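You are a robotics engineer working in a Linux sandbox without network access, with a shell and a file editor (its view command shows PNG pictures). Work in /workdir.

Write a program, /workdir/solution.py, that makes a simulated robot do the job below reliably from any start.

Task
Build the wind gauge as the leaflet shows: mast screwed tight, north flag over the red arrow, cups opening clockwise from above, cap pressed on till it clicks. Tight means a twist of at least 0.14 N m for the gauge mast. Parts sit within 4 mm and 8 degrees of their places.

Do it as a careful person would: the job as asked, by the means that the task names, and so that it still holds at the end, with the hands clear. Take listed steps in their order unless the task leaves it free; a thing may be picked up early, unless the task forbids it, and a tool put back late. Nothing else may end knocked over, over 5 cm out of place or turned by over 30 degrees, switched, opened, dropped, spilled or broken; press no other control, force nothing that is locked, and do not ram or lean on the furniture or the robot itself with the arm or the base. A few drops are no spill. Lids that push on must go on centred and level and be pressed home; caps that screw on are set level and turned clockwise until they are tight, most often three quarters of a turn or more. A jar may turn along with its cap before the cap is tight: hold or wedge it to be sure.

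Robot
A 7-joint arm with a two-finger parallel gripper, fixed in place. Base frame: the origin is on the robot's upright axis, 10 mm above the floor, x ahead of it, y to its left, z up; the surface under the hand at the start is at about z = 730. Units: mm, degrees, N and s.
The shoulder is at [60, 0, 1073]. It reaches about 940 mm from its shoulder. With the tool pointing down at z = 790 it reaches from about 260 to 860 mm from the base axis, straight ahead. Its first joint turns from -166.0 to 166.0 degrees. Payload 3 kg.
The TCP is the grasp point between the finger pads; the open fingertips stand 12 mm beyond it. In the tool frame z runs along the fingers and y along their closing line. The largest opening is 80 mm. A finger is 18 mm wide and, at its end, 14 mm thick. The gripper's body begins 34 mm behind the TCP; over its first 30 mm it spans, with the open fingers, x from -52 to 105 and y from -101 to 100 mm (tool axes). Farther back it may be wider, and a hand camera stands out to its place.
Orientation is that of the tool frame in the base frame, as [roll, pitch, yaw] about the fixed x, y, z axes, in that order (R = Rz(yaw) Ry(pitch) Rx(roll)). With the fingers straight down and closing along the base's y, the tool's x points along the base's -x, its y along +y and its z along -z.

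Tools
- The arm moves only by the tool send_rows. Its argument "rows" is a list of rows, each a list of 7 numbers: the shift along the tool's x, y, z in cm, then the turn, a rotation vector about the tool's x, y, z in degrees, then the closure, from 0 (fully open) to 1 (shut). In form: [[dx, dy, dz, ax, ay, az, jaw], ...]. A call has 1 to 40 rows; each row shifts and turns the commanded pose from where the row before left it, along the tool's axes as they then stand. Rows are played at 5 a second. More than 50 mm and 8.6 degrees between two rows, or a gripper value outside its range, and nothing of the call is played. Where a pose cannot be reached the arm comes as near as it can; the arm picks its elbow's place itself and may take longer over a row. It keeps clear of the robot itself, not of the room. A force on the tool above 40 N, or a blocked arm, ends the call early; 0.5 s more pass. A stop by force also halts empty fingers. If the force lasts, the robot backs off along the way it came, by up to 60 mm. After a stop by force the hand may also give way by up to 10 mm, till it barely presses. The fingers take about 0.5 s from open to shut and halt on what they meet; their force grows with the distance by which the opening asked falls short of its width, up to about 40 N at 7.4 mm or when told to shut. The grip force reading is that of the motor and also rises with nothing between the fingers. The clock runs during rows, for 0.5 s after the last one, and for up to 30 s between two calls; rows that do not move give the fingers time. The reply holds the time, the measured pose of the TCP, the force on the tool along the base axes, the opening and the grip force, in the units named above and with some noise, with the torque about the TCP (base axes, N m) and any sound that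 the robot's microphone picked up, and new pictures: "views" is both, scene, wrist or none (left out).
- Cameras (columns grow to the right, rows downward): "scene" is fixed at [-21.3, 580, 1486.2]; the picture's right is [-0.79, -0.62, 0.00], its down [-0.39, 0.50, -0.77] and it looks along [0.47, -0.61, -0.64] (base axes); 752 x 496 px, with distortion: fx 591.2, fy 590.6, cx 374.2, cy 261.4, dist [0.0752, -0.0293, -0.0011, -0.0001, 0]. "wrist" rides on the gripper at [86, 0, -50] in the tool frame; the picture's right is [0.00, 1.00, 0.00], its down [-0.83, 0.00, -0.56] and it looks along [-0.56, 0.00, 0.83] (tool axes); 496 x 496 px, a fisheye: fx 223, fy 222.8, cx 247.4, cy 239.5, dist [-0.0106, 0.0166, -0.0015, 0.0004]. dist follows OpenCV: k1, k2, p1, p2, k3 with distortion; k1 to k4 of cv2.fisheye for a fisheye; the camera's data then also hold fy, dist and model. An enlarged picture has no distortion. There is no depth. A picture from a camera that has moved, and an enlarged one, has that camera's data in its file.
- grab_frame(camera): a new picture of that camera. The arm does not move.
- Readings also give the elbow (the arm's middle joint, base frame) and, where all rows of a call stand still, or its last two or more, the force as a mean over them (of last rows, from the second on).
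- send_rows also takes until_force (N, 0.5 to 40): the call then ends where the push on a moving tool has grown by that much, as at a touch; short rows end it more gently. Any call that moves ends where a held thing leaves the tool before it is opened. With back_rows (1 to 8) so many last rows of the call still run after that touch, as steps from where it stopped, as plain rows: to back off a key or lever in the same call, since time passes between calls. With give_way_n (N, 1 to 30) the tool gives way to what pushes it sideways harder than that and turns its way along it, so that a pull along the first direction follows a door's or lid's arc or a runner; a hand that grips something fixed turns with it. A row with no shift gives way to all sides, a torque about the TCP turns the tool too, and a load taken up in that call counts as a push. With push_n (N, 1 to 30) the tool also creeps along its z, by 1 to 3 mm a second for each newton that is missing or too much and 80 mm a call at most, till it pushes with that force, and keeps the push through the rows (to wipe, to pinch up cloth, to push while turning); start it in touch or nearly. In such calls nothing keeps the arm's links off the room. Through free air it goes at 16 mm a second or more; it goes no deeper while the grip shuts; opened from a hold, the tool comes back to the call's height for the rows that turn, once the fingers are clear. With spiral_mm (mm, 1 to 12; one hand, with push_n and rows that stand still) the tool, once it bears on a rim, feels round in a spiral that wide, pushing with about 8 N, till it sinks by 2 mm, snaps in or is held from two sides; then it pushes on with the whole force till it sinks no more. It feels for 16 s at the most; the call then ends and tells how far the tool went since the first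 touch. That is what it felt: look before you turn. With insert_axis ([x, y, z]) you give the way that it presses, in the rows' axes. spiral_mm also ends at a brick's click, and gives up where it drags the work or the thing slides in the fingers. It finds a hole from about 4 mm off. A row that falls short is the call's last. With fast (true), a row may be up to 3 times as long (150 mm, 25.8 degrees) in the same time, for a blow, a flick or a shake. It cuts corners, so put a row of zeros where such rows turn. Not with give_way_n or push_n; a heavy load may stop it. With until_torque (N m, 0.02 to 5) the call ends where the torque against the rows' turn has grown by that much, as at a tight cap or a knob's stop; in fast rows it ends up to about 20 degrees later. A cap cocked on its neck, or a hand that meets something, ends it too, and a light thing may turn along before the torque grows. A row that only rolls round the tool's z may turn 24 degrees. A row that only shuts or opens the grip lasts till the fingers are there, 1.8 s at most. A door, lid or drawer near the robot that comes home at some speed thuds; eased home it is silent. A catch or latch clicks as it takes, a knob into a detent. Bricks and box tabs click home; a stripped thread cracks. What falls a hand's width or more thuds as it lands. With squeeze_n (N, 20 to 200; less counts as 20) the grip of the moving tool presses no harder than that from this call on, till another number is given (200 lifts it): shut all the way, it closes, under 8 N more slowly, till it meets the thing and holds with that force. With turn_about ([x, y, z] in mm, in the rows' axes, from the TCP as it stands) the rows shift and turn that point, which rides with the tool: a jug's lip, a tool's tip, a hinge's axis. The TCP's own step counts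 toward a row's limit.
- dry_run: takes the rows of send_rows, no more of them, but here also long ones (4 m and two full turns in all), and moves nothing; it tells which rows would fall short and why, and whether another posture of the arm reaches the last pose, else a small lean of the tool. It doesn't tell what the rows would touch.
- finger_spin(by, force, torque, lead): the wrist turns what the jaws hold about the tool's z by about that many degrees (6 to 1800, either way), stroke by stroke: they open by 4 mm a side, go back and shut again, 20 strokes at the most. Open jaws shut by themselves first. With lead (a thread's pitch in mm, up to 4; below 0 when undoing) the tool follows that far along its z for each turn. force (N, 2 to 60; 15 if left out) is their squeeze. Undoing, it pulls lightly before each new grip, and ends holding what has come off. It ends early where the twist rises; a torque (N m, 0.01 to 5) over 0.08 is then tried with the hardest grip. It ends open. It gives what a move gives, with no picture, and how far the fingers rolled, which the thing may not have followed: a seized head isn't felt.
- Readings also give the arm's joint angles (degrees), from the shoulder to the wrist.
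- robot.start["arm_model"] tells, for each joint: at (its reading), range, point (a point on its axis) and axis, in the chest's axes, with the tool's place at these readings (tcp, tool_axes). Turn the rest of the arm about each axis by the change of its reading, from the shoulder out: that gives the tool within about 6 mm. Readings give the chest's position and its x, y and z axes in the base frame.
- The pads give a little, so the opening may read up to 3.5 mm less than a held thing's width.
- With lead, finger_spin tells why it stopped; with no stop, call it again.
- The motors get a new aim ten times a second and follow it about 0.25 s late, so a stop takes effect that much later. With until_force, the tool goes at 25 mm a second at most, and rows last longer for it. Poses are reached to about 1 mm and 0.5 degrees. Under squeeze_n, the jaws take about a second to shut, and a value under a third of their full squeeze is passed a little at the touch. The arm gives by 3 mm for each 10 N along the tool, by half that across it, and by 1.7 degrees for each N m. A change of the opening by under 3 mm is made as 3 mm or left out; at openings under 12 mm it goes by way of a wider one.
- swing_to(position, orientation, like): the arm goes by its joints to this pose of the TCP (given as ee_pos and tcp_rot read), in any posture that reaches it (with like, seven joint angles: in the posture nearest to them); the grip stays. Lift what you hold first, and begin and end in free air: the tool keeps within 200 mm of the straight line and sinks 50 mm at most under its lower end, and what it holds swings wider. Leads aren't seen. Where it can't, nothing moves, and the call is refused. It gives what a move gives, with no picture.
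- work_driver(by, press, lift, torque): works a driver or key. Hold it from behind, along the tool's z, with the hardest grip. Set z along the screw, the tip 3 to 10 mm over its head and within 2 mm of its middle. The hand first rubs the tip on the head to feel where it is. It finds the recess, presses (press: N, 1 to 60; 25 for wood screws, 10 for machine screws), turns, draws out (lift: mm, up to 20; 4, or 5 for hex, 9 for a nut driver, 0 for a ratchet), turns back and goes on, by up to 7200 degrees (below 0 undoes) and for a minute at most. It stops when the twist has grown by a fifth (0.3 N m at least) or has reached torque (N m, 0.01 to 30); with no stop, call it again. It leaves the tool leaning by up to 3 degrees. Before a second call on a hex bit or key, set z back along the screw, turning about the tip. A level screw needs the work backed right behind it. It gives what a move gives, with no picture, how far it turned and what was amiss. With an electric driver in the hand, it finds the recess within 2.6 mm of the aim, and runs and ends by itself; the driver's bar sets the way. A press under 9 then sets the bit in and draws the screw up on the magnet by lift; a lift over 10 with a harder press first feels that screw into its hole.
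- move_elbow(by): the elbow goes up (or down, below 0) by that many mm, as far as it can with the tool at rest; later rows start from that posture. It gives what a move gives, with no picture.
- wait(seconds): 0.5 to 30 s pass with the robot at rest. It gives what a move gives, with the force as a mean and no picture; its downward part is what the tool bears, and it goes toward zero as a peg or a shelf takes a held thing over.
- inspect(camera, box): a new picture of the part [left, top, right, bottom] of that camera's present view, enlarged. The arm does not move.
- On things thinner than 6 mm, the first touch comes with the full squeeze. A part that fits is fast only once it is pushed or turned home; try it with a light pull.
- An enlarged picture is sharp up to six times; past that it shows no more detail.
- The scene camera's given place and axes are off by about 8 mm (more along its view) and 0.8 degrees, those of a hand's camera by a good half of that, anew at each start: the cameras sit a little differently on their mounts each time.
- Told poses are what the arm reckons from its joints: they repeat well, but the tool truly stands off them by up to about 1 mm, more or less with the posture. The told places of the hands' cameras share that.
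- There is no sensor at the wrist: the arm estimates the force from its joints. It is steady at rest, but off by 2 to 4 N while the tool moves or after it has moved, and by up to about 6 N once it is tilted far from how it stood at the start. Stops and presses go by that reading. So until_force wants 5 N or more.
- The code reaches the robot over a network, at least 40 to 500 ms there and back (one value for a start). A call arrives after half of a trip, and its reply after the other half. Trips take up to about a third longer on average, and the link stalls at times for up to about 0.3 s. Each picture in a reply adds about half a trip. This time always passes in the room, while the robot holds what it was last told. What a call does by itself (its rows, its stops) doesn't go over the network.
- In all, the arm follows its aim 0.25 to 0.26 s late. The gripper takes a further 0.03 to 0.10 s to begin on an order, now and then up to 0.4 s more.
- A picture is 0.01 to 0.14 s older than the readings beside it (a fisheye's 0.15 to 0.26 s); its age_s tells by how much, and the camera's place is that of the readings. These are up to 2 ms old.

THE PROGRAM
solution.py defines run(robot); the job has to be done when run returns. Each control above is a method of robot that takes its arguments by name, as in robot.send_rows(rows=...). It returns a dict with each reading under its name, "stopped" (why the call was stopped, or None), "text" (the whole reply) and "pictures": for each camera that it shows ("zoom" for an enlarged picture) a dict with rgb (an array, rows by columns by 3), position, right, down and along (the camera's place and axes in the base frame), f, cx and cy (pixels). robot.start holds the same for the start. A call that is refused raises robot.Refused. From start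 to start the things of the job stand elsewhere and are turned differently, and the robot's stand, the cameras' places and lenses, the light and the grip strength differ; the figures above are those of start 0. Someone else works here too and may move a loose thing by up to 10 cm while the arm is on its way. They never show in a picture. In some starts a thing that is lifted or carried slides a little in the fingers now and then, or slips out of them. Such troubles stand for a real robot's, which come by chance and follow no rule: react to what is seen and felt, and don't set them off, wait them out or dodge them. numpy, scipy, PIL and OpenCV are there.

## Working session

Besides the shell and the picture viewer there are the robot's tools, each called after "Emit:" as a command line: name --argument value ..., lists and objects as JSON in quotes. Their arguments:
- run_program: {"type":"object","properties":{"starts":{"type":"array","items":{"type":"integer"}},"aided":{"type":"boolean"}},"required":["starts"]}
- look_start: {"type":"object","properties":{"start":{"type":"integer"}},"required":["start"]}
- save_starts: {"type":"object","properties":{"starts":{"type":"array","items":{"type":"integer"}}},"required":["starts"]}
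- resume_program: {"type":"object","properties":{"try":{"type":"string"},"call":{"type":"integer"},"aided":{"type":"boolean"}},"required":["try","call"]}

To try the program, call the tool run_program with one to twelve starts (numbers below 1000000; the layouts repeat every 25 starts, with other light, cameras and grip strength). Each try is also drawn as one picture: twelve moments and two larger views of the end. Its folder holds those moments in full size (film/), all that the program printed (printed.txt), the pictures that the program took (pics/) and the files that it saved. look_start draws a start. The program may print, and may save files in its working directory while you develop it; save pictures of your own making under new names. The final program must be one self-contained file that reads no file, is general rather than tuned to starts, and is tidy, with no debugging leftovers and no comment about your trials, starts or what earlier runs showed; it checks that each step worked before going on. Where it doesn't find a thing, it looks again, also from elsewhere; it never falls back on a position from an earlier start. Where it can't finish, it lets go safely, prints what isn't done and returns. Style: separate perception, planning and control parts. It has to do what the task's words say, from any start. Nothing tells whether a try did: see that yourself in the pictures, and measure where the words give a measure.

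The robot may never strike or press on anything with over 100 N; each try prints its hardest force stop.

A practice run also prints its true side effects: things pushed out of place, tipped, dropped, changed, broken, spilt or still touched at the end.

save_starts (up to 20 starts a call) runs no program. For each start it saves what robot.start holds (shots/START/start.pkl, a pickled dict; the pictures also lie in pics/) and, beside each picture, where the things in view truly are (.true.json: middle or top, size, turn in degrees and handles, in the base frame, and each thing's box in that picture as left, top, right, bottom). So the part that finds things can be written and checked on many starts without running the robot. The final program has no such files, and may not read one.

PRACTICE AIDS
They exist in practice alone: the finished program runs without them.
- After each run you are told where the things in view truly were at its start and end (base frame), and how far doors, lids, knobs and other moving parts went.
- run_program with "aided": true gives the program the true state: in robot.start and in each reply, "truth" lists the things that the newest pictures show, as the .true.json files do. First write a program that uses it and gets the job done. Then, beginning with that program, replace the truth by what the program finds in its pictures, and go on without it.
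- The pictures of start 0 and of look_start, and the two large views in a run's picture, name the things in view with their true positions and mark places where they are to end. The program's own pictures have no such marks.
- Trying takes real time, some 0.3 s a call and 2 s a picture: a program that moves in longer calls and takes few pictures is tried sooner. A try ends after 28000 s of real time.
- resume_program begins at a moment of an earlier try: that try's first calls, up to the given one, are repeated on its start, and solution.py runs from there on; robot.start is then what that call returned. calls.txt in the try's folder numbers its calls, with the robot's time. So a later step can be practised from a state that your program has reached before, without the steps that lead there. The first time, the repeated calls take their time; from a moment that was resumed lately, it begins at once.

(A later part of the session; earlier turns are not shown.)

```bash
cd /workdir && ls && ls runs && wc -l src/*.py && cat runs/011_start11/log.txt | head -150
```

```text
__pycache__
dev
pics
runs
shots
solution.py
src
start0
003_start19
004_start11
005_start0
006_start16
007_start16
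008_start14
009_start0
009_start14
010_start11
010_start13
010_start17
010_start2
010_start20
010_start23
010_start24
010_start3
010_start7
010_start8
011_start11
  238 src/10_geometry.py
  184 src/20_kit.py
  216 src/30_views.py
  238 src/32_search.py
   25 src/34_calibrate.py
   77 src/36_locate.py
  106 src/40_arm.py
  110 src/42_world.py
  341 src/44_planner.py
  154 src/50_control.py
  187 src/52_scout.py
  149 src/54_handler.py
   68 src/60_job.py
 2093 total
19 22 #1 base [-2.7 -1.1 8.4 0.4 -0.4 -0.3]
22 26 #2 leaflet
37 44 stock compass cross 0.87 [189 634 754 0 0 50]
37 45 stock vane boom 0.86 [111 477 753 0 0 132]
37 46 stock three-armed rotor 0.75 [342 500 753 0 0 0]
37 46 stock gauge mast 0.76 [447 210 754 -0 0 -49]
37 47 stock vane tail 0.65 [530 137 767 0 3 -45]
37 47 stock vane pointer 0.68 [616 54 766 0 -1 -45]
37 50 stock wind cup 0.80 [647 303 766 -0 3 -44]
37 54 stock wind cup 0.69 [800 116 761 83 -42 -42]
37 57 stock wind cup 0.68 [507 97 762 -10 126 -118]
37 57 stock north flag 0.79 [653 -28 760 30 122 103]
37 58 stock east flag 0.62 [537 517 755 -1 -1 136]
37 58 stock south flag 0.74 [672 86 760 99 17 15]
37 59 stock west flag 0.73 [601 124 760 98 21 18]
37 59 stock spacer sleeve 0.61 [386 350 753 0 0 6]
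37 59 stock mast cap 0.79 [382 276 754 -0 0 4]
37 60 stock brass bearing 0.78 [333 298 753 0 -0 -11]
37 60 #3 stock
43 74 #4 examine compass cross 0.86
43 75 PLAN direct compass cross 451 h0 c0.9 +0>+0 tcp[0 0 12.2]
48 82 #5 hover compass cross 0.91 [-0.1 -0.4 -0 0 -0 -0.1]
50 87 touched [-0.2 -0.4 0.1 -0.1 0.2 -0.1] [-0.8 -1.4 -0.1]
51 92 shut 41.30 42.40 [0 0.5 -0 -0.1 0.1 -0.1]
54 97 #6 held compass cross 0.94 [0.3 0.4 -0.4 0.1 0.1 0.2] 41.30
59 105 #7 held compass cross 0.90 [-0.3 -0.2 0.2 -0.2 -0.1 -0.1] 41.30
59 105 #8 carrier base 0.68 [-0.2 0.5 0 -0 -0 0]
60 107 align [-0 -0.2 19.9] 0.15 [0.4 -0.9 -0.7]
61 108 align [0.1 0.9 17.5] 0.15 [-0.3 -0.6 -0.7]
62 109 align [-0 -0.3 14.4] 0.28 [1 -0.3 -1.1]
63 111 enter [0.1 -0.6 6] [0.3 0 -0.9] None
64 113 down [0.3 -0.3 0.6] [-0.3 -1.5 3.9] None
66 119 #9 held compass cross 0.92 [0.4 -0 0.1 -0.1 -0.1 0] 41.30
66 119 seated [0.3 -0.4 0.5 0.1 0 0.1]
76 131 #10 VERIFY compass cross 0.85 [0.4 -0.3 0.9 0.2 0 0.2]
82 137 #11 examine gauge mast 0.64
82 137 PLAN direct gauge mast 584 h5 c0.7 +0>+0 tcp[-0 -0 147.4]
87 144 #12 hover gauge mast 0.77 [0.5 -0.1 -0.1 0 0 0]
90 148 shut 7.70 8 [-0.2 -0 0 0.2 0.1 0.3]
93 154 #13 held gauge mast 0.71 [-0.2 0 0 -0.1 0.1 -0] 7.70
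98 164 #14 held gauge mast 0.73 [-0 0.1 -0 -0 0.1 -0] 7.40
98 164 #15 carrier base 0.64 [0 0 0 -0 -0 0]
99 166 align [-0.5 0.1 16] 0.38 [-0.3 0.2 -2]
100 167 align [-0.7 0.2 14.3] 0.46 [-0.2 -0.5 -1.6]
101 169 align [0.6 -0.3 10.5] 0.23 [-0.5 -0.7 -1.5]
102 174 enter [0.5 -0.5 5.9] [1.4 -1.9 -0.5] stopped in row 7: the force on the tool changed by as much as was asked; the commanded pose now lies on the row's line, as far along as the tool got
103 231 spiral [0.4 -0.2 5.8] [-6 -0.7 8.3] t: 196.9 / ee_pos: [480.4, 386.8, 970.3] / tcp_rot: [-179.7, -0.4, 153.2] / force: [-6.0, -0.7, 8.3] / mean force: [0.37, -1.06, 6.4] / torque: [0.02, -0.38, 0.42] / opening: 7.4 / gripper_force: 35.8 / joint angles: [41.1, 11.0, 1.5, 120.0, 0.0, 49.4, 69.4] / elbow: [165.2, 94.9, 1367.1] / joints allow a turn about the tool's z of: [50.0, -310.0] / the tool went since the first touch: [-0.2, 0.2, -0.1] / chest position:
104 237 down [0.4 -0.2 5.7] [-3.3 -1.5 0.8] stopped in row 4: the force on the tool changed by as much as was asked; the commanded pose now lies on the row's line, as far along as the tool got
106 243 #16 held gauge mast 0.68 [-0 0 0 -0.3 0 -0] 7.40
106 243 seated [0.1 0.4 5.7 -0.1 0 -0.3]
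107 378 spin t: 267.1 / ee_pos: [480.5, 386.1, 965.9] / tcp_rot: [-180.0, -0.1, 118.8] / force: [0.5, -0.3, 0.1] / mean force: [0.49, -0.39, 0.12] / torque: [0.02, -0.02, 0.19] / opening: 14.4 / gripper_force: 0.2 / joint angles: [34.5, 11.2, 8.3, 120.7, -2.0, 48.2, 105.1] / elbow: [170.2, 90.1, 1367.1] / chest position: [-0.0, -0.1, 1072.9] / chest axes: [[1.0, 0.0, 0.0], [0.0, 1.0, 0.0], [0.0, 0.0, 1.0]] / fingers rolled: 1110.0 / strokes: 7 [0.9 0.8 65.4]
108 465 spin t: 309.6 / ee_pos: [480.4, 386.5, 963.9] / tcp_rot: [180.0, 0.5, -89.4] / force: [0.0, 0.6, -0.2] / mean force: [-0.11, 0.71, -0.42] / torque: [-0.07, -0.17, 0.14] / opening: 14.4 / gripper_force: 0.0 / joint angles: [19.1, 12.2, 24.0, 121.0, -6.2, 47.7, -43.8] / elbow: [182.0, 78.0, 1366.1] / chest position: [-0.0, -0.1, 1072.9] / chest axes: [[1.0, 0.0, 0.0], [0.0, 1.0, 0.0], [0.0, 0.0, 1.0]] / fingers rolled: 380.0 / strokes: 5 / stopped: the twist at the wrist rose to the torque asked for [-0.8 -0.1 63.4]
109 607 spin t: 374.1 / ee_pos: [483.7, 385.5, 963.8] / tcp_rot: [-179.9, -0.3, 129.5] / force: [0.2, 0.4, -1.4] / mean force: [-0.13, -0.36, -1.64] / torque: [0.07, -0.05, 0.11] / opening: 14.6 / gripper_force: 0.1 / joint angles: [31.8, 11.8, 10.7, 120.3, -2.6, 48.2, 94.5] / elbow: [174.0, 88.9, 1366.1] / chest position: [-0.0, -0.1, 1072.9] / chest axes: [[1.0, 0.0, 0.0], [0.0, 1.0, 0.0], [0.0, 0.0, 1.0]] / fingers rolled: 861.0 / strokes: 7 [2.9 2.4 63.3]
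118 619 #17 VERIFY gauge mast 0.67 [-1.3 -0.7 1 -0.2 0.3 14.1]
124 626 #18 examine north flag 0.86
124 627 PLAN staged north flag 112 h0 c4.5 +0>+0 tcp[0 8.6 22.5]
129 635 #19 hover north flag 0.84 [-0.7 0.2 0.5 -0 -0 0]
132 647 shut 31.20 32.00 [0 0.4 0.2 0 0 -0]
135 655 #20 held north flag 0.71 [0.3 0.2 0.2 -0.1 -0.1 1] 31.20
149 682 #21 examine north flag 0.82
149 683 PLAN direct north flag 144 h0 c2.6 +45>-54 tcp[0 8.6 18.6]
154 689 #22 hover north flag 0.81 [-0.5 -0 0.1 0 -0 0]
156 694 touched [1.1 -0.5 -0.9 -0.4 0.4 0.2] [0.4 -1.5 0.4]
157 699 shut 31.20 32.00 [1 -0.6 -1 -0.4 0.4 0.2]
160 704 #23 held north flag 0.86 [-0.4 0.3 0.5 -0.3 0 -0.2] 31.20
166 721 #24 held north flag 0.80 [-0.6 0.1 0.3 0.1 1.1 -0.2] 31.20
166 721 #25 carrier base 0.00 [0 0 0 0 0 0]
167 723 align [-0.3 0.2 18.9] 0.19 [0.1 0.7 -0.5]
168 724 align [0.4 -0.2 16.5] 0.24 [-0.3 0.9 -0.8]
169 725 align [-0.6 0.2 14.2] 0.28 [-0.6 0.4 -0.5]
170 730 enter [0.9 -0.5 5.5] [-1 0 -0.3] None
171 735 down [0.6 -0.2 1.2] [0.8 -1.7 5] None
173 740 #26 held north flag 0.88 [0.1 -0.2 0.3 0.2 -1.3 0.3] 31.20
173 740 seated [0.3 -0.3 1.2 -1.3 0.1 -0.4]
182 754 #27 VERIFY north flag 0.79 [-0.3 -0.7 -0.4 -0.2 -0.1 0]
189 762 #28 examine south flag 0.85
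189 763 PLAN staged south flag 33 h0 c6.2 +15>+15 tcp[0 11.8 16.7]
194 771 #29 hover south flag 0.83 [0.3 0.1 0.8 0 0 -0]
197 782 shut 31.20 32.00 [-1 -0.8 2 0.2 0.3 -0.1]
200 788 #30 held south flag 0.79 [0.4 0.1 0.5 -0.1 0.2 0] 31.20
214 811 #31 examine south flag 0.76
214 811 PLAN direct south flag 132 h0 c3.1 +45>-55 tcp[-0 11 30.2]
219 818 #32 hover south flag 0.79 [-0.3 -0.1 -0 0 -0.1 0]
221 823 touched [1.3 -0.3 -0.7 -0.2 -0.1 -0.2] [-0.6 -0.1 -0.9]
222 826 shut 31.20 32.00 [1.4 -0.3 -0.6 -0.2 -0.1 -0.2]
225 831 #33 held south flag 0.80 [0 0.1 0.6 -0.1 -0.3 -0.2] 31.20
226 834 PRINT SETBACK the hand met something on its way out
234 842 #34 examine south flag 0.82
234 843 PLAN direct south flag 130 h0 c4.2 +50>-50 tcp[0 12.4 24.1]
239 849 #35 hover south flag 0.77 [-0.6 -0.1 -0.4 0 -0 0]
242 859 shut 31.20 32.00 [-1.7 -1.1 0.3 -0.2 0.1 0.1]
245 866 #36 held south flag 0.74 [-0.3 0.1 0 -0 -0.5 -0.3] 31.20
251 880 #37 held south flag 0.83 [-0.5 0 0.4 0.5 0.8 -0.5] 31.20
251 880 #38 carrier base 0.00 [-0 0 -0 -0 -0 -0]
252 881 align [-0.1 0.1 19] 0.12 [-1.2 -0.8 0]
253 882 align [0.1 -0.2 17.1] 0.12 [-0.6 -0.8 -0.3]
254 884 align [0.1 -0.1 14.1] 0.12 [-0.7 -0.5 -0.3]
255 887 enter [-0.3 0.1 13.6] [-1.4 -0.2 1] stopped in row 4: the force on the tool changed by as much as was asked; the commanded pose now lies on the row's line, as far along as the tool got
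256 924 spiral [2.3 1.8 -1.9] [-2 -0.6 1.2] t: 647.4 / ee_pos: [436.7, 449.8, 840.2] / tcp_rot: [179.0, 50.8, 44.6] / force: [-2.0, -0.6, 1.2] / mean force: [-1.65, 0.0, 7.28] / torque: [-0.12, 0.02, 0.07] / opening: 31.0 / gripper_force: 21.4 / joint angles: [45.6, 60.9, 6.0, 58.6, -1.4, 111.4, -174.0] / elbow: [275.0, 232.0, 1154.7] / joints allow a turn about the tool's z of: [310.0, -40.0] / the tool went since the first touch: [2.4, 1.5, -15.2] / chest positi
258 931 #39 held south flag 0.91 [-2.3 0.1 -1.2 -0.3 -0.4 -0.1] 31.00
258 931 seated [0.4 2 0.8 -0.9 0.1 -0.1]
267 945 #40 VERIFY south flag 0.64 [0.5 1.7 -1.5 0.3 0.1 0.2]
274 953 #41 examine west flag 0.79
274 954 PLAN staged west flag 0 None
280 961 #42 examine east flag 0.79
280 962 PLAN direct east flag 61 h1 c0.5 +0>+0 tcp[0 0 33]
286 969 #43 hover east flag 0.71 [0.3 -0 -0 0 0 -0.2]
289 973 shut 1.70 1.60 [0 -0.3 0.4 0.2 -0.1 -0.2]
292 979 #44 held east flag 0.81 [-0.1 -0 0 -0 -1.3 0.1] 1.70
299 997 #45 held east flag 0.81 [0 0.1 -0.1 -0.2 -0.3 0.1] 1.70
299 997 #46 carrier base 0.63 [-0.1 0.1 0 0 -0 -0.1]
300 1000 align [0.1 0.3 19.4] 0.21 [-0.1 -1 0.4]
301 1002 align [0 0.2 16.4] 0.59 [0.2 -0.6 -0.2]
302 1003 align [-0.3 0.2 14.1] 0.20 [-0.6 -0.2 -0.3]
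303 1012 enter [-0.4 0.6 6.5] [0.9 2.3 0.6] None
304 1021 down [-0.6 0.5 1.9] [-0.2 -0.2 0.4] stopped in row 5: the force on the tool changed by as much as was asked; the commanded pose now lies on the row's line, as far along as the tool got
306 1030 #47 held east flag 0.80 [-0.1 -0 -0.2 0 -0.6 0.1] 1.70
306 1030 seated [-0.6 -0.8 2.2 -0.2 0.6 -0.4]
315 1043 #48 VERIFY east flag 0.87 [-1.2 -1.2 0.7 -0.1 -0.1 -0.1]
```

```bash
cd /workdir && cat src/10_geometry.py src/20_kit.py
```

```text
"""Builds the wind gauge of the leaflet.

The file has five parts: geometry, the kit's shapes, perception, planning and
control; the job at the end puts them together. Poses are 4 x 4 matrices, and
lengths and angles are in mm and degrees.
"""
import contextlib
import functools
import itertools
from dataclasses import dataclass, replace

import cv2
import numpy as np
from scipy.optimize import least_squares
from scipy.spatial import ConvexHull, cKDTree
from scipy.spatial.distance import cdist
from scipy.spatial.transform import Rotation

# =============================================================================
# Geometry
# =============================================================================

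UP = np.array([0.0, 0.0, 1.0])


def unit(v):
    v = np.asarray(v, float)
    return v / np.maximum(np.linalg.norm(v, axis=-1, keepdims=True), 1e-12)


def pose(position=(0, 0, 0), axes=None):
    T = np.eye(4)
    T[:3, 3] = position
    if axes is not None:
        T[:3, :3] = axes
    return T


def shift(x=0.0, y=0.0, z=0.0):
    return pose((x, y, z))


def turn(axis, degrees):
    i, j = {"x": (1, 2), "y": (2, 0), "z": (0, 1)}[axis]
    c, s = np.cos(np.radians(degrees)), np.sin(np.radians(degrees))
    T = np.eye(4)
    T[i, i], T[i, j], T[j, i], T[j, j] = c, -s, s, c
    return T


def inverse(T):
    return pose(-T[:3, :3].T @ T[:3, 3], T[:3, :3].T)


def apply(T, points):
    return np.asarray(points, float) @ T[:3, :3].T + T[:3, 3]


def from_vector(v):
    """The pose with a shift v[:3] and a rotation vector v[3:]."""
    return pose(v[:3], cv2.Rodrigues(np.radians(np.asarray(v[3:], float)))[0])


def to_vector(T):
    return np.r_[T[:3, 3], Rotation.from_matrix(T[:3, :3]).as_rotvec(degrees=True)]


def gap(A, B):
    """The distance and the angle between two poses."""
    cosine = (np.sum(A[:3, :3] * B[:3, :3]) - 1) / 2
    return np.linalg.norm(A[:3, 3] - B[:3, 3]), np.degrees(np.arccos(np.clip(cosine, -1, 1)))


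def angle_between(a, b):
    return np.degrees(np.arccos(np.clip(unit(a) @ unit(b), -1, 1)))


def heading(v):
    return np.degrees(np.arctan2(v[1], v[0]))


def wrap(angle, period=360.0):
    return (angle + period / 2) % period - period / 2


class Solid:
    """A convex piece of one colour."""

    def __init__(self, corners, paint=None):
        self.corners = np.asarray(corners, float)
        self.paint = paint
        self.hull = ConvexHull(self.corners)
        self.planes = np.unique(self.hull.equations.round(5) + 0.0, axis=0)

    def moved(self, T):
        return Solid(apply(T, self.corners), self.paint)

    def distance(self, points):
        """A lower bound of the distance to each point; below 0 inside."""
        return (self.planes[:, :3] @ points.T + self.planes[:, 3:]).max(axis=0)

    def edges(self):
        """Each edge's two ends and the normals of the two faces that meet in it."""
        hull = self.hull
        for a, neighbours in enumerate(hull.neighbors):
            for k, b in enumerate(neighbours):
                if a < b and hull.equations[a, :3] @ hull.equations[b, :3] < 0.9999:
                    ends = self.corners[np.delete(hull.simplices[a], k)]
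                    yield ends[0], ends[1], hull.equations[a, :3], hull.equations[b, :3]


class Mark:
    """A flat convex patch on a face: a hole's mouth or a print."""

    def __init__(self, corners, normal, paint=None, outlined=True, depth=0.2):
        self.corners = np.asarray(corners, float)
        self.normal = np.asarray(normal, float)
        self.paint = paint
        self.outlined = outlined
        self.depth = depth

    def moved(self, T):
        return Mark(apply(T, self.corners), T[:3, :3] @ self.normal, self.paint, self.outlined, self.depth)

    def covers(self, points):
        rim = self.depth * self.normal
        return Solid(np.r_[self.corners + rim, self.corners - rim]).distance(points) < 0

    def edges(self):
        if self.outlined:
            for a, b in zip(self.corners, np.roll(self.corners, 1, axis=0)):
                yield a, b, self.normal, self.normal


def rectangle(length, width, z, x=0.0):
    return [(x + i * length / 2, j * width / 2, z) for i, j in ((1, 1), (-1, 1), (-1, -1), (1, -1))]


def circle(radius, z, sides=32):
    angles = np.arange(sides) * 2 * np.pi / sides
    return [(radius * np.cos(a), radius * np.sin(a), z) for a in angles]


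def box(xs, ys, zs, paint=None):
    return Solid(list(itertools.product(xs, ys, zs)), paint)


def lathe(profile, paint=None, sides=32):
    """A round solid about z from (radius, z) pairs."""
    return Solid([p for radius, z in profile for p in circle(radius, z, sides)], paint)


def sheet(outline, thickness, paint=None):
    """A plate in the x-z plane."""
    return Solid([(x, y, z) for x, z in outline for y in (-thickness / 2, thickness / 2)], paint)


class Shape:
    """A union of solids, with sample points along its edges and over its skin."""

    def __init__(self, solids, marks=(), spacing=None):
        self.solids, self.marks = list(solids), list(marks)
        self.corners = np.concatenate([s.corners for s in self.solids])
        self.low, self.high = self.corners.min(axis=0), self.corners.max(axis=0)
        self.middle = (self.low + self.high) / 2
        self.radius = np.linalg.norm(self.corners - self.middle, axis=1).max()
        self._planes = np.concatenate([s.planes for s in self.solids])
        ends = np.cumsum([len(s.planes) for s in self.solids])
        self._faces = [slice(end - len(s.planes), end) for s, end in zip(self.solids, ends)]
        if spacing:
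            self._sample_edges(spacing)
            self._sample_skin(spacing)

    def distance(self, points):
        """A lower bound of the distance to each point; below 0 inside."""
        heights = self._planes[:, :3] @ points.T + self._planes[:, 3:]
        return np.min([heights[faces].max(axis=0) for faces in self._faces], axis=0)

    def cloud(self):
        """Points a few mm apart all over the shape."""
        points = np.r_[self.corners, self.edge, self.skin]
        return points[np.unique(np.floor(points / 3.5), axis=0, return_index=True)[1]]

    def hides(self, eye, points):
        """Which points this shape hides from the eye."""
        hidden = np.zeros(len(points), bool)
        rays = (points - eye).T
        for solid in self.solids:
            rate = solid.planes[:, :3] @ rays + 1e-12
            where = -(solid.planes[:, :3] @ eye + solid.planes[:, 3] + 0.05)[:, None] / rate
            enters = np.where(rate < 0, where, 0).max(axis=0)
            leaves = np.where(rate > 0, where, 1).min(axis=0)
            hidden |= enters < np.minimum(leaves, 1)
        return hidden

    def _sample_edges(self, spacing):
        samples = []
        for piece in self.solids + self.marks:
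            rows = []
            for a, b, left, right in piece.edges():
                count = max(1, round(np.linalg.norm(b - a) / spacing))
                along = unit(b - a)
                rows += [(a + (b - a) * (k + 0.5) / count, along, left, right) for k in range(count)]
            if rows:
                rows = np.array(rows)
                samples.append(rows[self._shows(piece, rows)] if piece in self.solids else rows)
        self.edge, self.edge_along, self.edge_left, self.edge_right = (
            np.ascontiguousarray(a) for a in np.concatenate(samples).transpose(1, 0, 2))
        facing = np.sum(self.edge_left * self.edge_right, axis=1)
        self.edge_sharp = (facing < 0.8) | (facing > 0.99999)

    def _shows(self, solid, rows):
        """Which edge samples are neither buried nor flush with a piece of the same colour."""
        point, _, left, right = rows.transpose(1, 0, 2)
        shows = np.ones(len(rows), bool)
        for other in self.solids:
            if other is not solid:
                a, b, c = (other.distance(point + 0.1 * unit(d)) < 0
                           for d in (left - right, right - left, left + right))
                shows &= ~(a & b & c) & ~((a ^ b) & ~c & (other.paint == solid.paint))
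        return shows

    def _sample_skin(self, spacing):
        rng = np.random.default_rng(0)
        points, normals, paints = [], [], []
        for solid in self.solids:
            facets = solid.corners[solid.hull.simplices]
            areas = np.linalg.norm(np.cross(facets[:, 1] - facets[:, 0], facets[:, 2] - facets[:, 0]), axis=1) / 2
            chosen = np.searchsorted(np.cumsum(areas), np.arange(0, areas.sum() - 1e-6, spacing ** 2))
            points.append(np.einsum("nk,nkd->nd", rng.dirichlet((1, 1, 1), len(chosen)), facets[chosen]))
            normals.append(solid.hull.equations[chosen, :3])
            paints += [solid.paint] * len(chosen)
        points, normals, paints = np.concatenate(points), np.concatenate(normals), np.array(paints, object)
        for mark in self.marks:
            paints[mark.covers(points)] = mark.paint
        outside = self.distance(points + 0.1 * normals) > 0
        self.skin, self.skin_normal, self.skin_paint = points[outside], normals[outside], paints[outside]


# =============================================================================
# The kit: shapes of the parts, and the ways in which they rest and are held
# =============================================================================
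# Heights are counted from the tray, on the mast's axis.

BOSS_TOP, SQUARE_TOP, STUD_TOP = 50.2, 64.0, 74.1
ARM_HEIGHT, HUB_HEIGHT, TENON = 14.0, 18.0, 13.1
MAST_FOOT, MAST_LENGTH = 47.0, 164.4
BEARING_HEIGHT, SLEEVE_HEIGHT, CAP_HEIGHT = 10.0, 58.0, 20.0
CUP_RADIUS, CUP_CENTRE = 29.0, 38.0
BEARING_LEVEL = SQUARE_TOP + MAST_FOOT
BOOM_LEVEL = BEARING_LEVEL + BEARING_HEIGHT
SLEEVE_LEVEL = BOOM_LEVEL + HUB_HEIGHT
ROTOR_LEVEL = SLEEVE_LEVEL + SLEEVE_HEIGHT
MAST_TOP = SQUARE_TOP + MAST_LENGTH
CAP_LEVEL = MAST_TOP - 12
CROSS_REACH, BOOM_REACH, ROTOR_REACH = 75.0, 65.0, 70.0
CUP_AXIS = shift(z=CUP_CENTRE) @ turn("x", -90)


def span(width):
    return -width / 2, width / 2


def base_shape():
    arrow = Mark([(62.15, 0, 14.5), (29.9, 20.1, 14.5), (29.9, -20.1, 14.5)], UP, "red", depth=2.0)
    return Shape([box(span(129.35), span(129.35), (0.2, 13.4), "slate"),
                  lathe([(15, 13.4), (15, BOSS_TOP)]),
                  box(span(15.6), span(15.6), (BOSS_TOP, SQUARE_TOP)),
                  lathe([(3.95, SQUARE_TOP), (3.95, STUD_TOP - 1.5), (3, STUD_TOP)])], [arrow], 2.0)


def spoke_turns(count):
    return [turn("z", 360 * k / count) for k in range(count)]


def spoked_shape(count, slot_radius, hub, hole, paint):
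    """A hub with arms that each end in a slot."""
    arm = box((9, slot_radius + 9), span(12.1), (0, ARM_HEIGHT), paint)
    marks = [Mark(hole(hub.corners[:, 2].max()), UP), Mark(hole(0), -UP)]
    for T in spoke_turns(count):
        marks += [Mark(rectangle(10.45, 4.45, z, slot_radius), normal).moved(T)
                  for z, normal in ((ARM_HEIGHT, UP), (0, -UP))]
    return Shape([hub] + [arm.moved(T) for T in spoke_turns(count)], marks, 2.0)


def spinner_shape(count, slot_radius, paint):
    return spoked_shape(count, slot_radius, lathe([(12, 0), (12, HUB_HEIGHT)], paint), lambda z: circle(4.2, z), paint)


def tube_shape(radius, height, paint):
    marks = [Mark(circle(4.25, height), UP), Mark(circle(4.25, 0), -UP)]
    return Shape([lathe([(radius, 0), (radius, height)], paint)], marks, 1.5)


def footed_shape(solids, marks=()):
    """A part on a wooden foot, whose tenon points down from the origin."""
    tenon = Solid(rectangle(10.1, 4, 0) + rectangle(10.1, 4, 3 - TENON) + rectangle(7.7, 1.6, -TENON), "wood")
    return Shape([box(span(19.8), span(11.5), (0, 9.8), "wood"), tenon, *solids], marks, 1.5)


def flag_shape(paint):
    letter = [(x, 0, z) for x, z in ((-8, 13), (8, 13), (8, 35), (-8, 35))]
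    return footed_shape([box(span(32), span(1.6), (8, 40), paint)], [Mark(letter, (0, 1, 0), outlined=False, depth=1.0)])


def cup_shape():
    """The cup opens toward -y."""
    return footed_shape([lathe([(CUP_RADIUS, -9.6), (CUP_RADIUS, 6.1)], "red", 40).moved(CUP_AXIS),
                         lathe([(CUP_RADIUS - 1.2, 6.1), (21.5, 11.6)], "steel", 40).moved(CUP_AXIS),
                         lathe([(CUP_RADIUS - 0.3, -9.7), (CUP_RADIUS - 0.3, -9.0)], "steel", 40).moved(CUP_AXIS)])


@dataclass
class Hold:
    """Two opposite sides of a part that the pads can take.

    The pads close along the frame's y. In its x-z plane, patch is where they may
    touch, and each anchor is a place for their middle: (x, z, cost).
    """
    frame: np.ndarray
    width: float
    patch: np.ndarray
    anchors: list
    squeeze: float = 200.0


def patch(xs, zs):
    return np.array(list(itertools.product(*(np.arange(low, high + 0.01, 0.5 if xs[0] == xs[1] else 2) for low, high in (xs, zs)))))


def arm_holds(count, length):
    anchors = [(x, 7, 0.5 + (x - 28) / 25) for x in np.linspace(28, length - 9, 4)]
    return [Hold(T, 12.0, patch((16, length), (0, ARM_HEIGHT)), anchors) for T in spoke_turns(count)]


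def round_holds(radius, heights, anchors, frame=np.eye(4)):
    return [Hold(frame @ turn("z", angle), 2 * radius, patch((0, 0), heights), [(0, z, cost) for z, cost in anchors])
            for angle in range(0, 180, 15)]


def foot_holds():
    return [Hold(turn("z", 90), 20.0, patch((-5, 5), (0, 8)), [(0, -2.5, 1.0)]),
            Hold(turn("z", 90), 10.0, patch((-2, 2), (-10, 0)), [(0, -10.5, 2.0)])]


@dataclass(eq=False)
class Kind:
    """A kind of part.

    It looks the same after a turn of period degrees about its z; 0 stands for round.
    rests are the ways in which it usually lies, falls those after a tumble.
    """
    name: str
    shape: Shape
    period: float
    holds: list = ()
    rests: tuple = (np.eye(4),)
    falls: tuple = ()

    def twins(self, step=30):
        """The turns that leave the part looking the same."""
        return [turn("z", angle) for angle in np.arange(0, 360, self.period or step)]


def flag_kind(name, paint):
    edges = Hold(turn("z", 90), 32.0, patch((0, 0), (8, 40)), [(0, 18, 0.5), (0, 24, 0.5), (0, 30, 0.5), (0, 35, 0.5)], 20.0)
    faces = Hold(np.eye(4), 1.6, patch((-16, 16), (12, 40)), [(0, 30, 0)])
    return Kind(name + " flag", flag_shape(paint), 180, [edges, faces, *foot_holds()], (turn("x", 100), np.eye(4)))


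def vane_kind(name, outline, paint, anchors):
    faces = Hold(np.eye(4), 1.6, patch((-8, 20), (16, 32)), anchors)
    return Kind(name, footed_shape([sheet(outline, 1.6, paint)]), 360, [faces, *foot_holds()],
                falls=(turn("x", 97), turn("x", -97)))


ON_SIDE, UPSIDE_DOWN = turn("x", 90), turn("x", 180)
BASE = Kind("base", base_shape(), 360)
CROSS = Kind("compass cross",
             spoked_shape(4, CROSS_REACH, box(span(30), span(30), (0, ARM_HEIGHT), "white"),
                          lambda z: rectangle(16.6, 16.6, z), "white"), 90,
             [Hold(turn("z", angle), 42.4, patch((0, 0), (0, ARM_HEIGHT)), [(0, 7, 0)]) for angle in (45, 135)]
             + arm_holds(4, CROSS_REACH + 9))
BOOM = Kind("vane boom", spinner_shape(2, BOOM_REACH, "blue"), 180, arm_holds(2, BOOM_REACH + 9), falls=(UPSIDE_DOWN,))
ROTOR = Kind("three-armed rotor", spinner_shape(3, ROTOR_REACH, "black"), 120, arm_holds(3, ROTOR_REACH + 9),
             falls=(UPSIDE_DOWN,))
BEARING = Kind("brass bearing", tube_shape(11, BEARING_HEIGHT, "brass"), 0,
               round_holds(11, (0, BEARING_HEIGHT), [(5, 0)]), falls=(ON_SIDE,))
SLEEVE = Kind("spacer sleeve", tube_shape(8, SLEEVE_HEIGHT, "white"), 0,
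              round_holds(8, (0, SLEEVE_HEIGHT), [(57, 0), (50, 0)]), falls=(ON_SIDE,))
CAP = Kind("mast cap", Shape([lathe([(9, 0), (9, 16), (5, CAP_HEIGHT)], "green")], [Mark(circle(4.1, 0), -UP)], 1.5), 0,
           round_holds(9, (0, 16), [(10, 0), (15, 0.3)]), falls=(ON_SIDE, UPSIDE_DOWN))
MAST = Kind("gauge mast", Shape([lathe([(10, 0), (10, MAST_FOOT)], sides=12),
                                 lathe([(4, MAST_FOOT), (4, MAST_LENGTH - 3), (2.7, MAST_LENGTH)])], spacing=2.0), 0,
            round_holds(4, (MAST_FOOT, MAST_LENGTH - 3), [(MAST_LENGTH - 20, 0)]), falls=(turn("x", 93),))
TAIL = vane_kind("vane tail", [(-12, 8), (45, 8), (55, 50), (15, 50), (-12, 22)], "orange", [(3, 25, 0)])
POINTER = vane_kind("vane pointer", [(-10, 6), (40, 24), (-10, 42)], "black", [(1, 24, 0)])
FLAGS = [flag_kind(*pair) for pair in (("north", "red"), ("east", "yellow"), ("south", "green"), ("west", "purple"))]
CUP = Kind("wind cup", cup_shape(), 360,
           round_holds(CUP_RADIUS, (-9.6, 6.1), [(-2, 0)], CUP_AXIS) + foot_holds(), (ON_SIDE, turn("x", -90), np.eye(4)))
KINDS = [CROSS, BOOM, ROTOR, MAST, TAIL, POINTER, CUP, CUP, CUP, *FLAGS, SLEEVE, CAP, BEARING]

# The tray that carries the base, in the base's frame: x is north, the rim is on the side of +y.
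TABLE_LEVEL = -9.0
HOLDERS = ([shift(165 + 72 * k, -45) for k in range(4)] + [shift(180 + 95 * k, 55) for k in range(3)]
           + [shift(210, -144), shift(330, -144)])
MAST_RING = shift(100, -150)
FITTINGS = [(Shape([box(span(109), (114, 120), (0, 12))], spacing=3.0), shift(109 * (k - 3.5))) for k in range(8)]
FITTINGS += [(Shape([lathe([(3, 0), (3, 20)], sides=8)], spacing=2.0), shift(-160, -105)),
             (Shape([lathe([(18, 0), (18, 20.5)], sides=16)], spacing=2.0), MAST_RING)]
FITTINGS += [(Shape([box(span(18), span(12), (0, ARM_HEIGHT))], spacing=2.0), T) for T in HOLDERS]
GROUND = [box(span(872), (-210, 120), (-60, 0)), box(span(130), span(130), (-60, 14)),
          box(span(1200), (-255, 600), (-90, TABLE_LEVEL))]
# Beyond the bench's end and behind the work there are other things, which the hand stays away from.
KEEP_OUT = [box((600, 900), (-900, 900), (-100, 900)), box(span(1300), (215, 700), (-100, 45)),
            box((270, 430), (180, 700), (-100, 45))]
LEAFLET = Kind("leaflet", Shape([box(span(420), (0, 1), (0, 302), "white").moved(turn("x", -29))], spacing=6.0), 360)
LEAFLET_BULK = Shape([Solid([(x, y, z) for x in span(424) for y, z in ((-2, -2), (146, 266), (250, -2))])], spacing=6.0)
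LEAFLET_NEAREST = shift(0, 125, TABLE_LEVEL)
# Loose parts may be anywhere in this layer, so the hand only moves slowly in it.
CLUTTER = box(span(1200), (-255, 600), (-90, 55))
```

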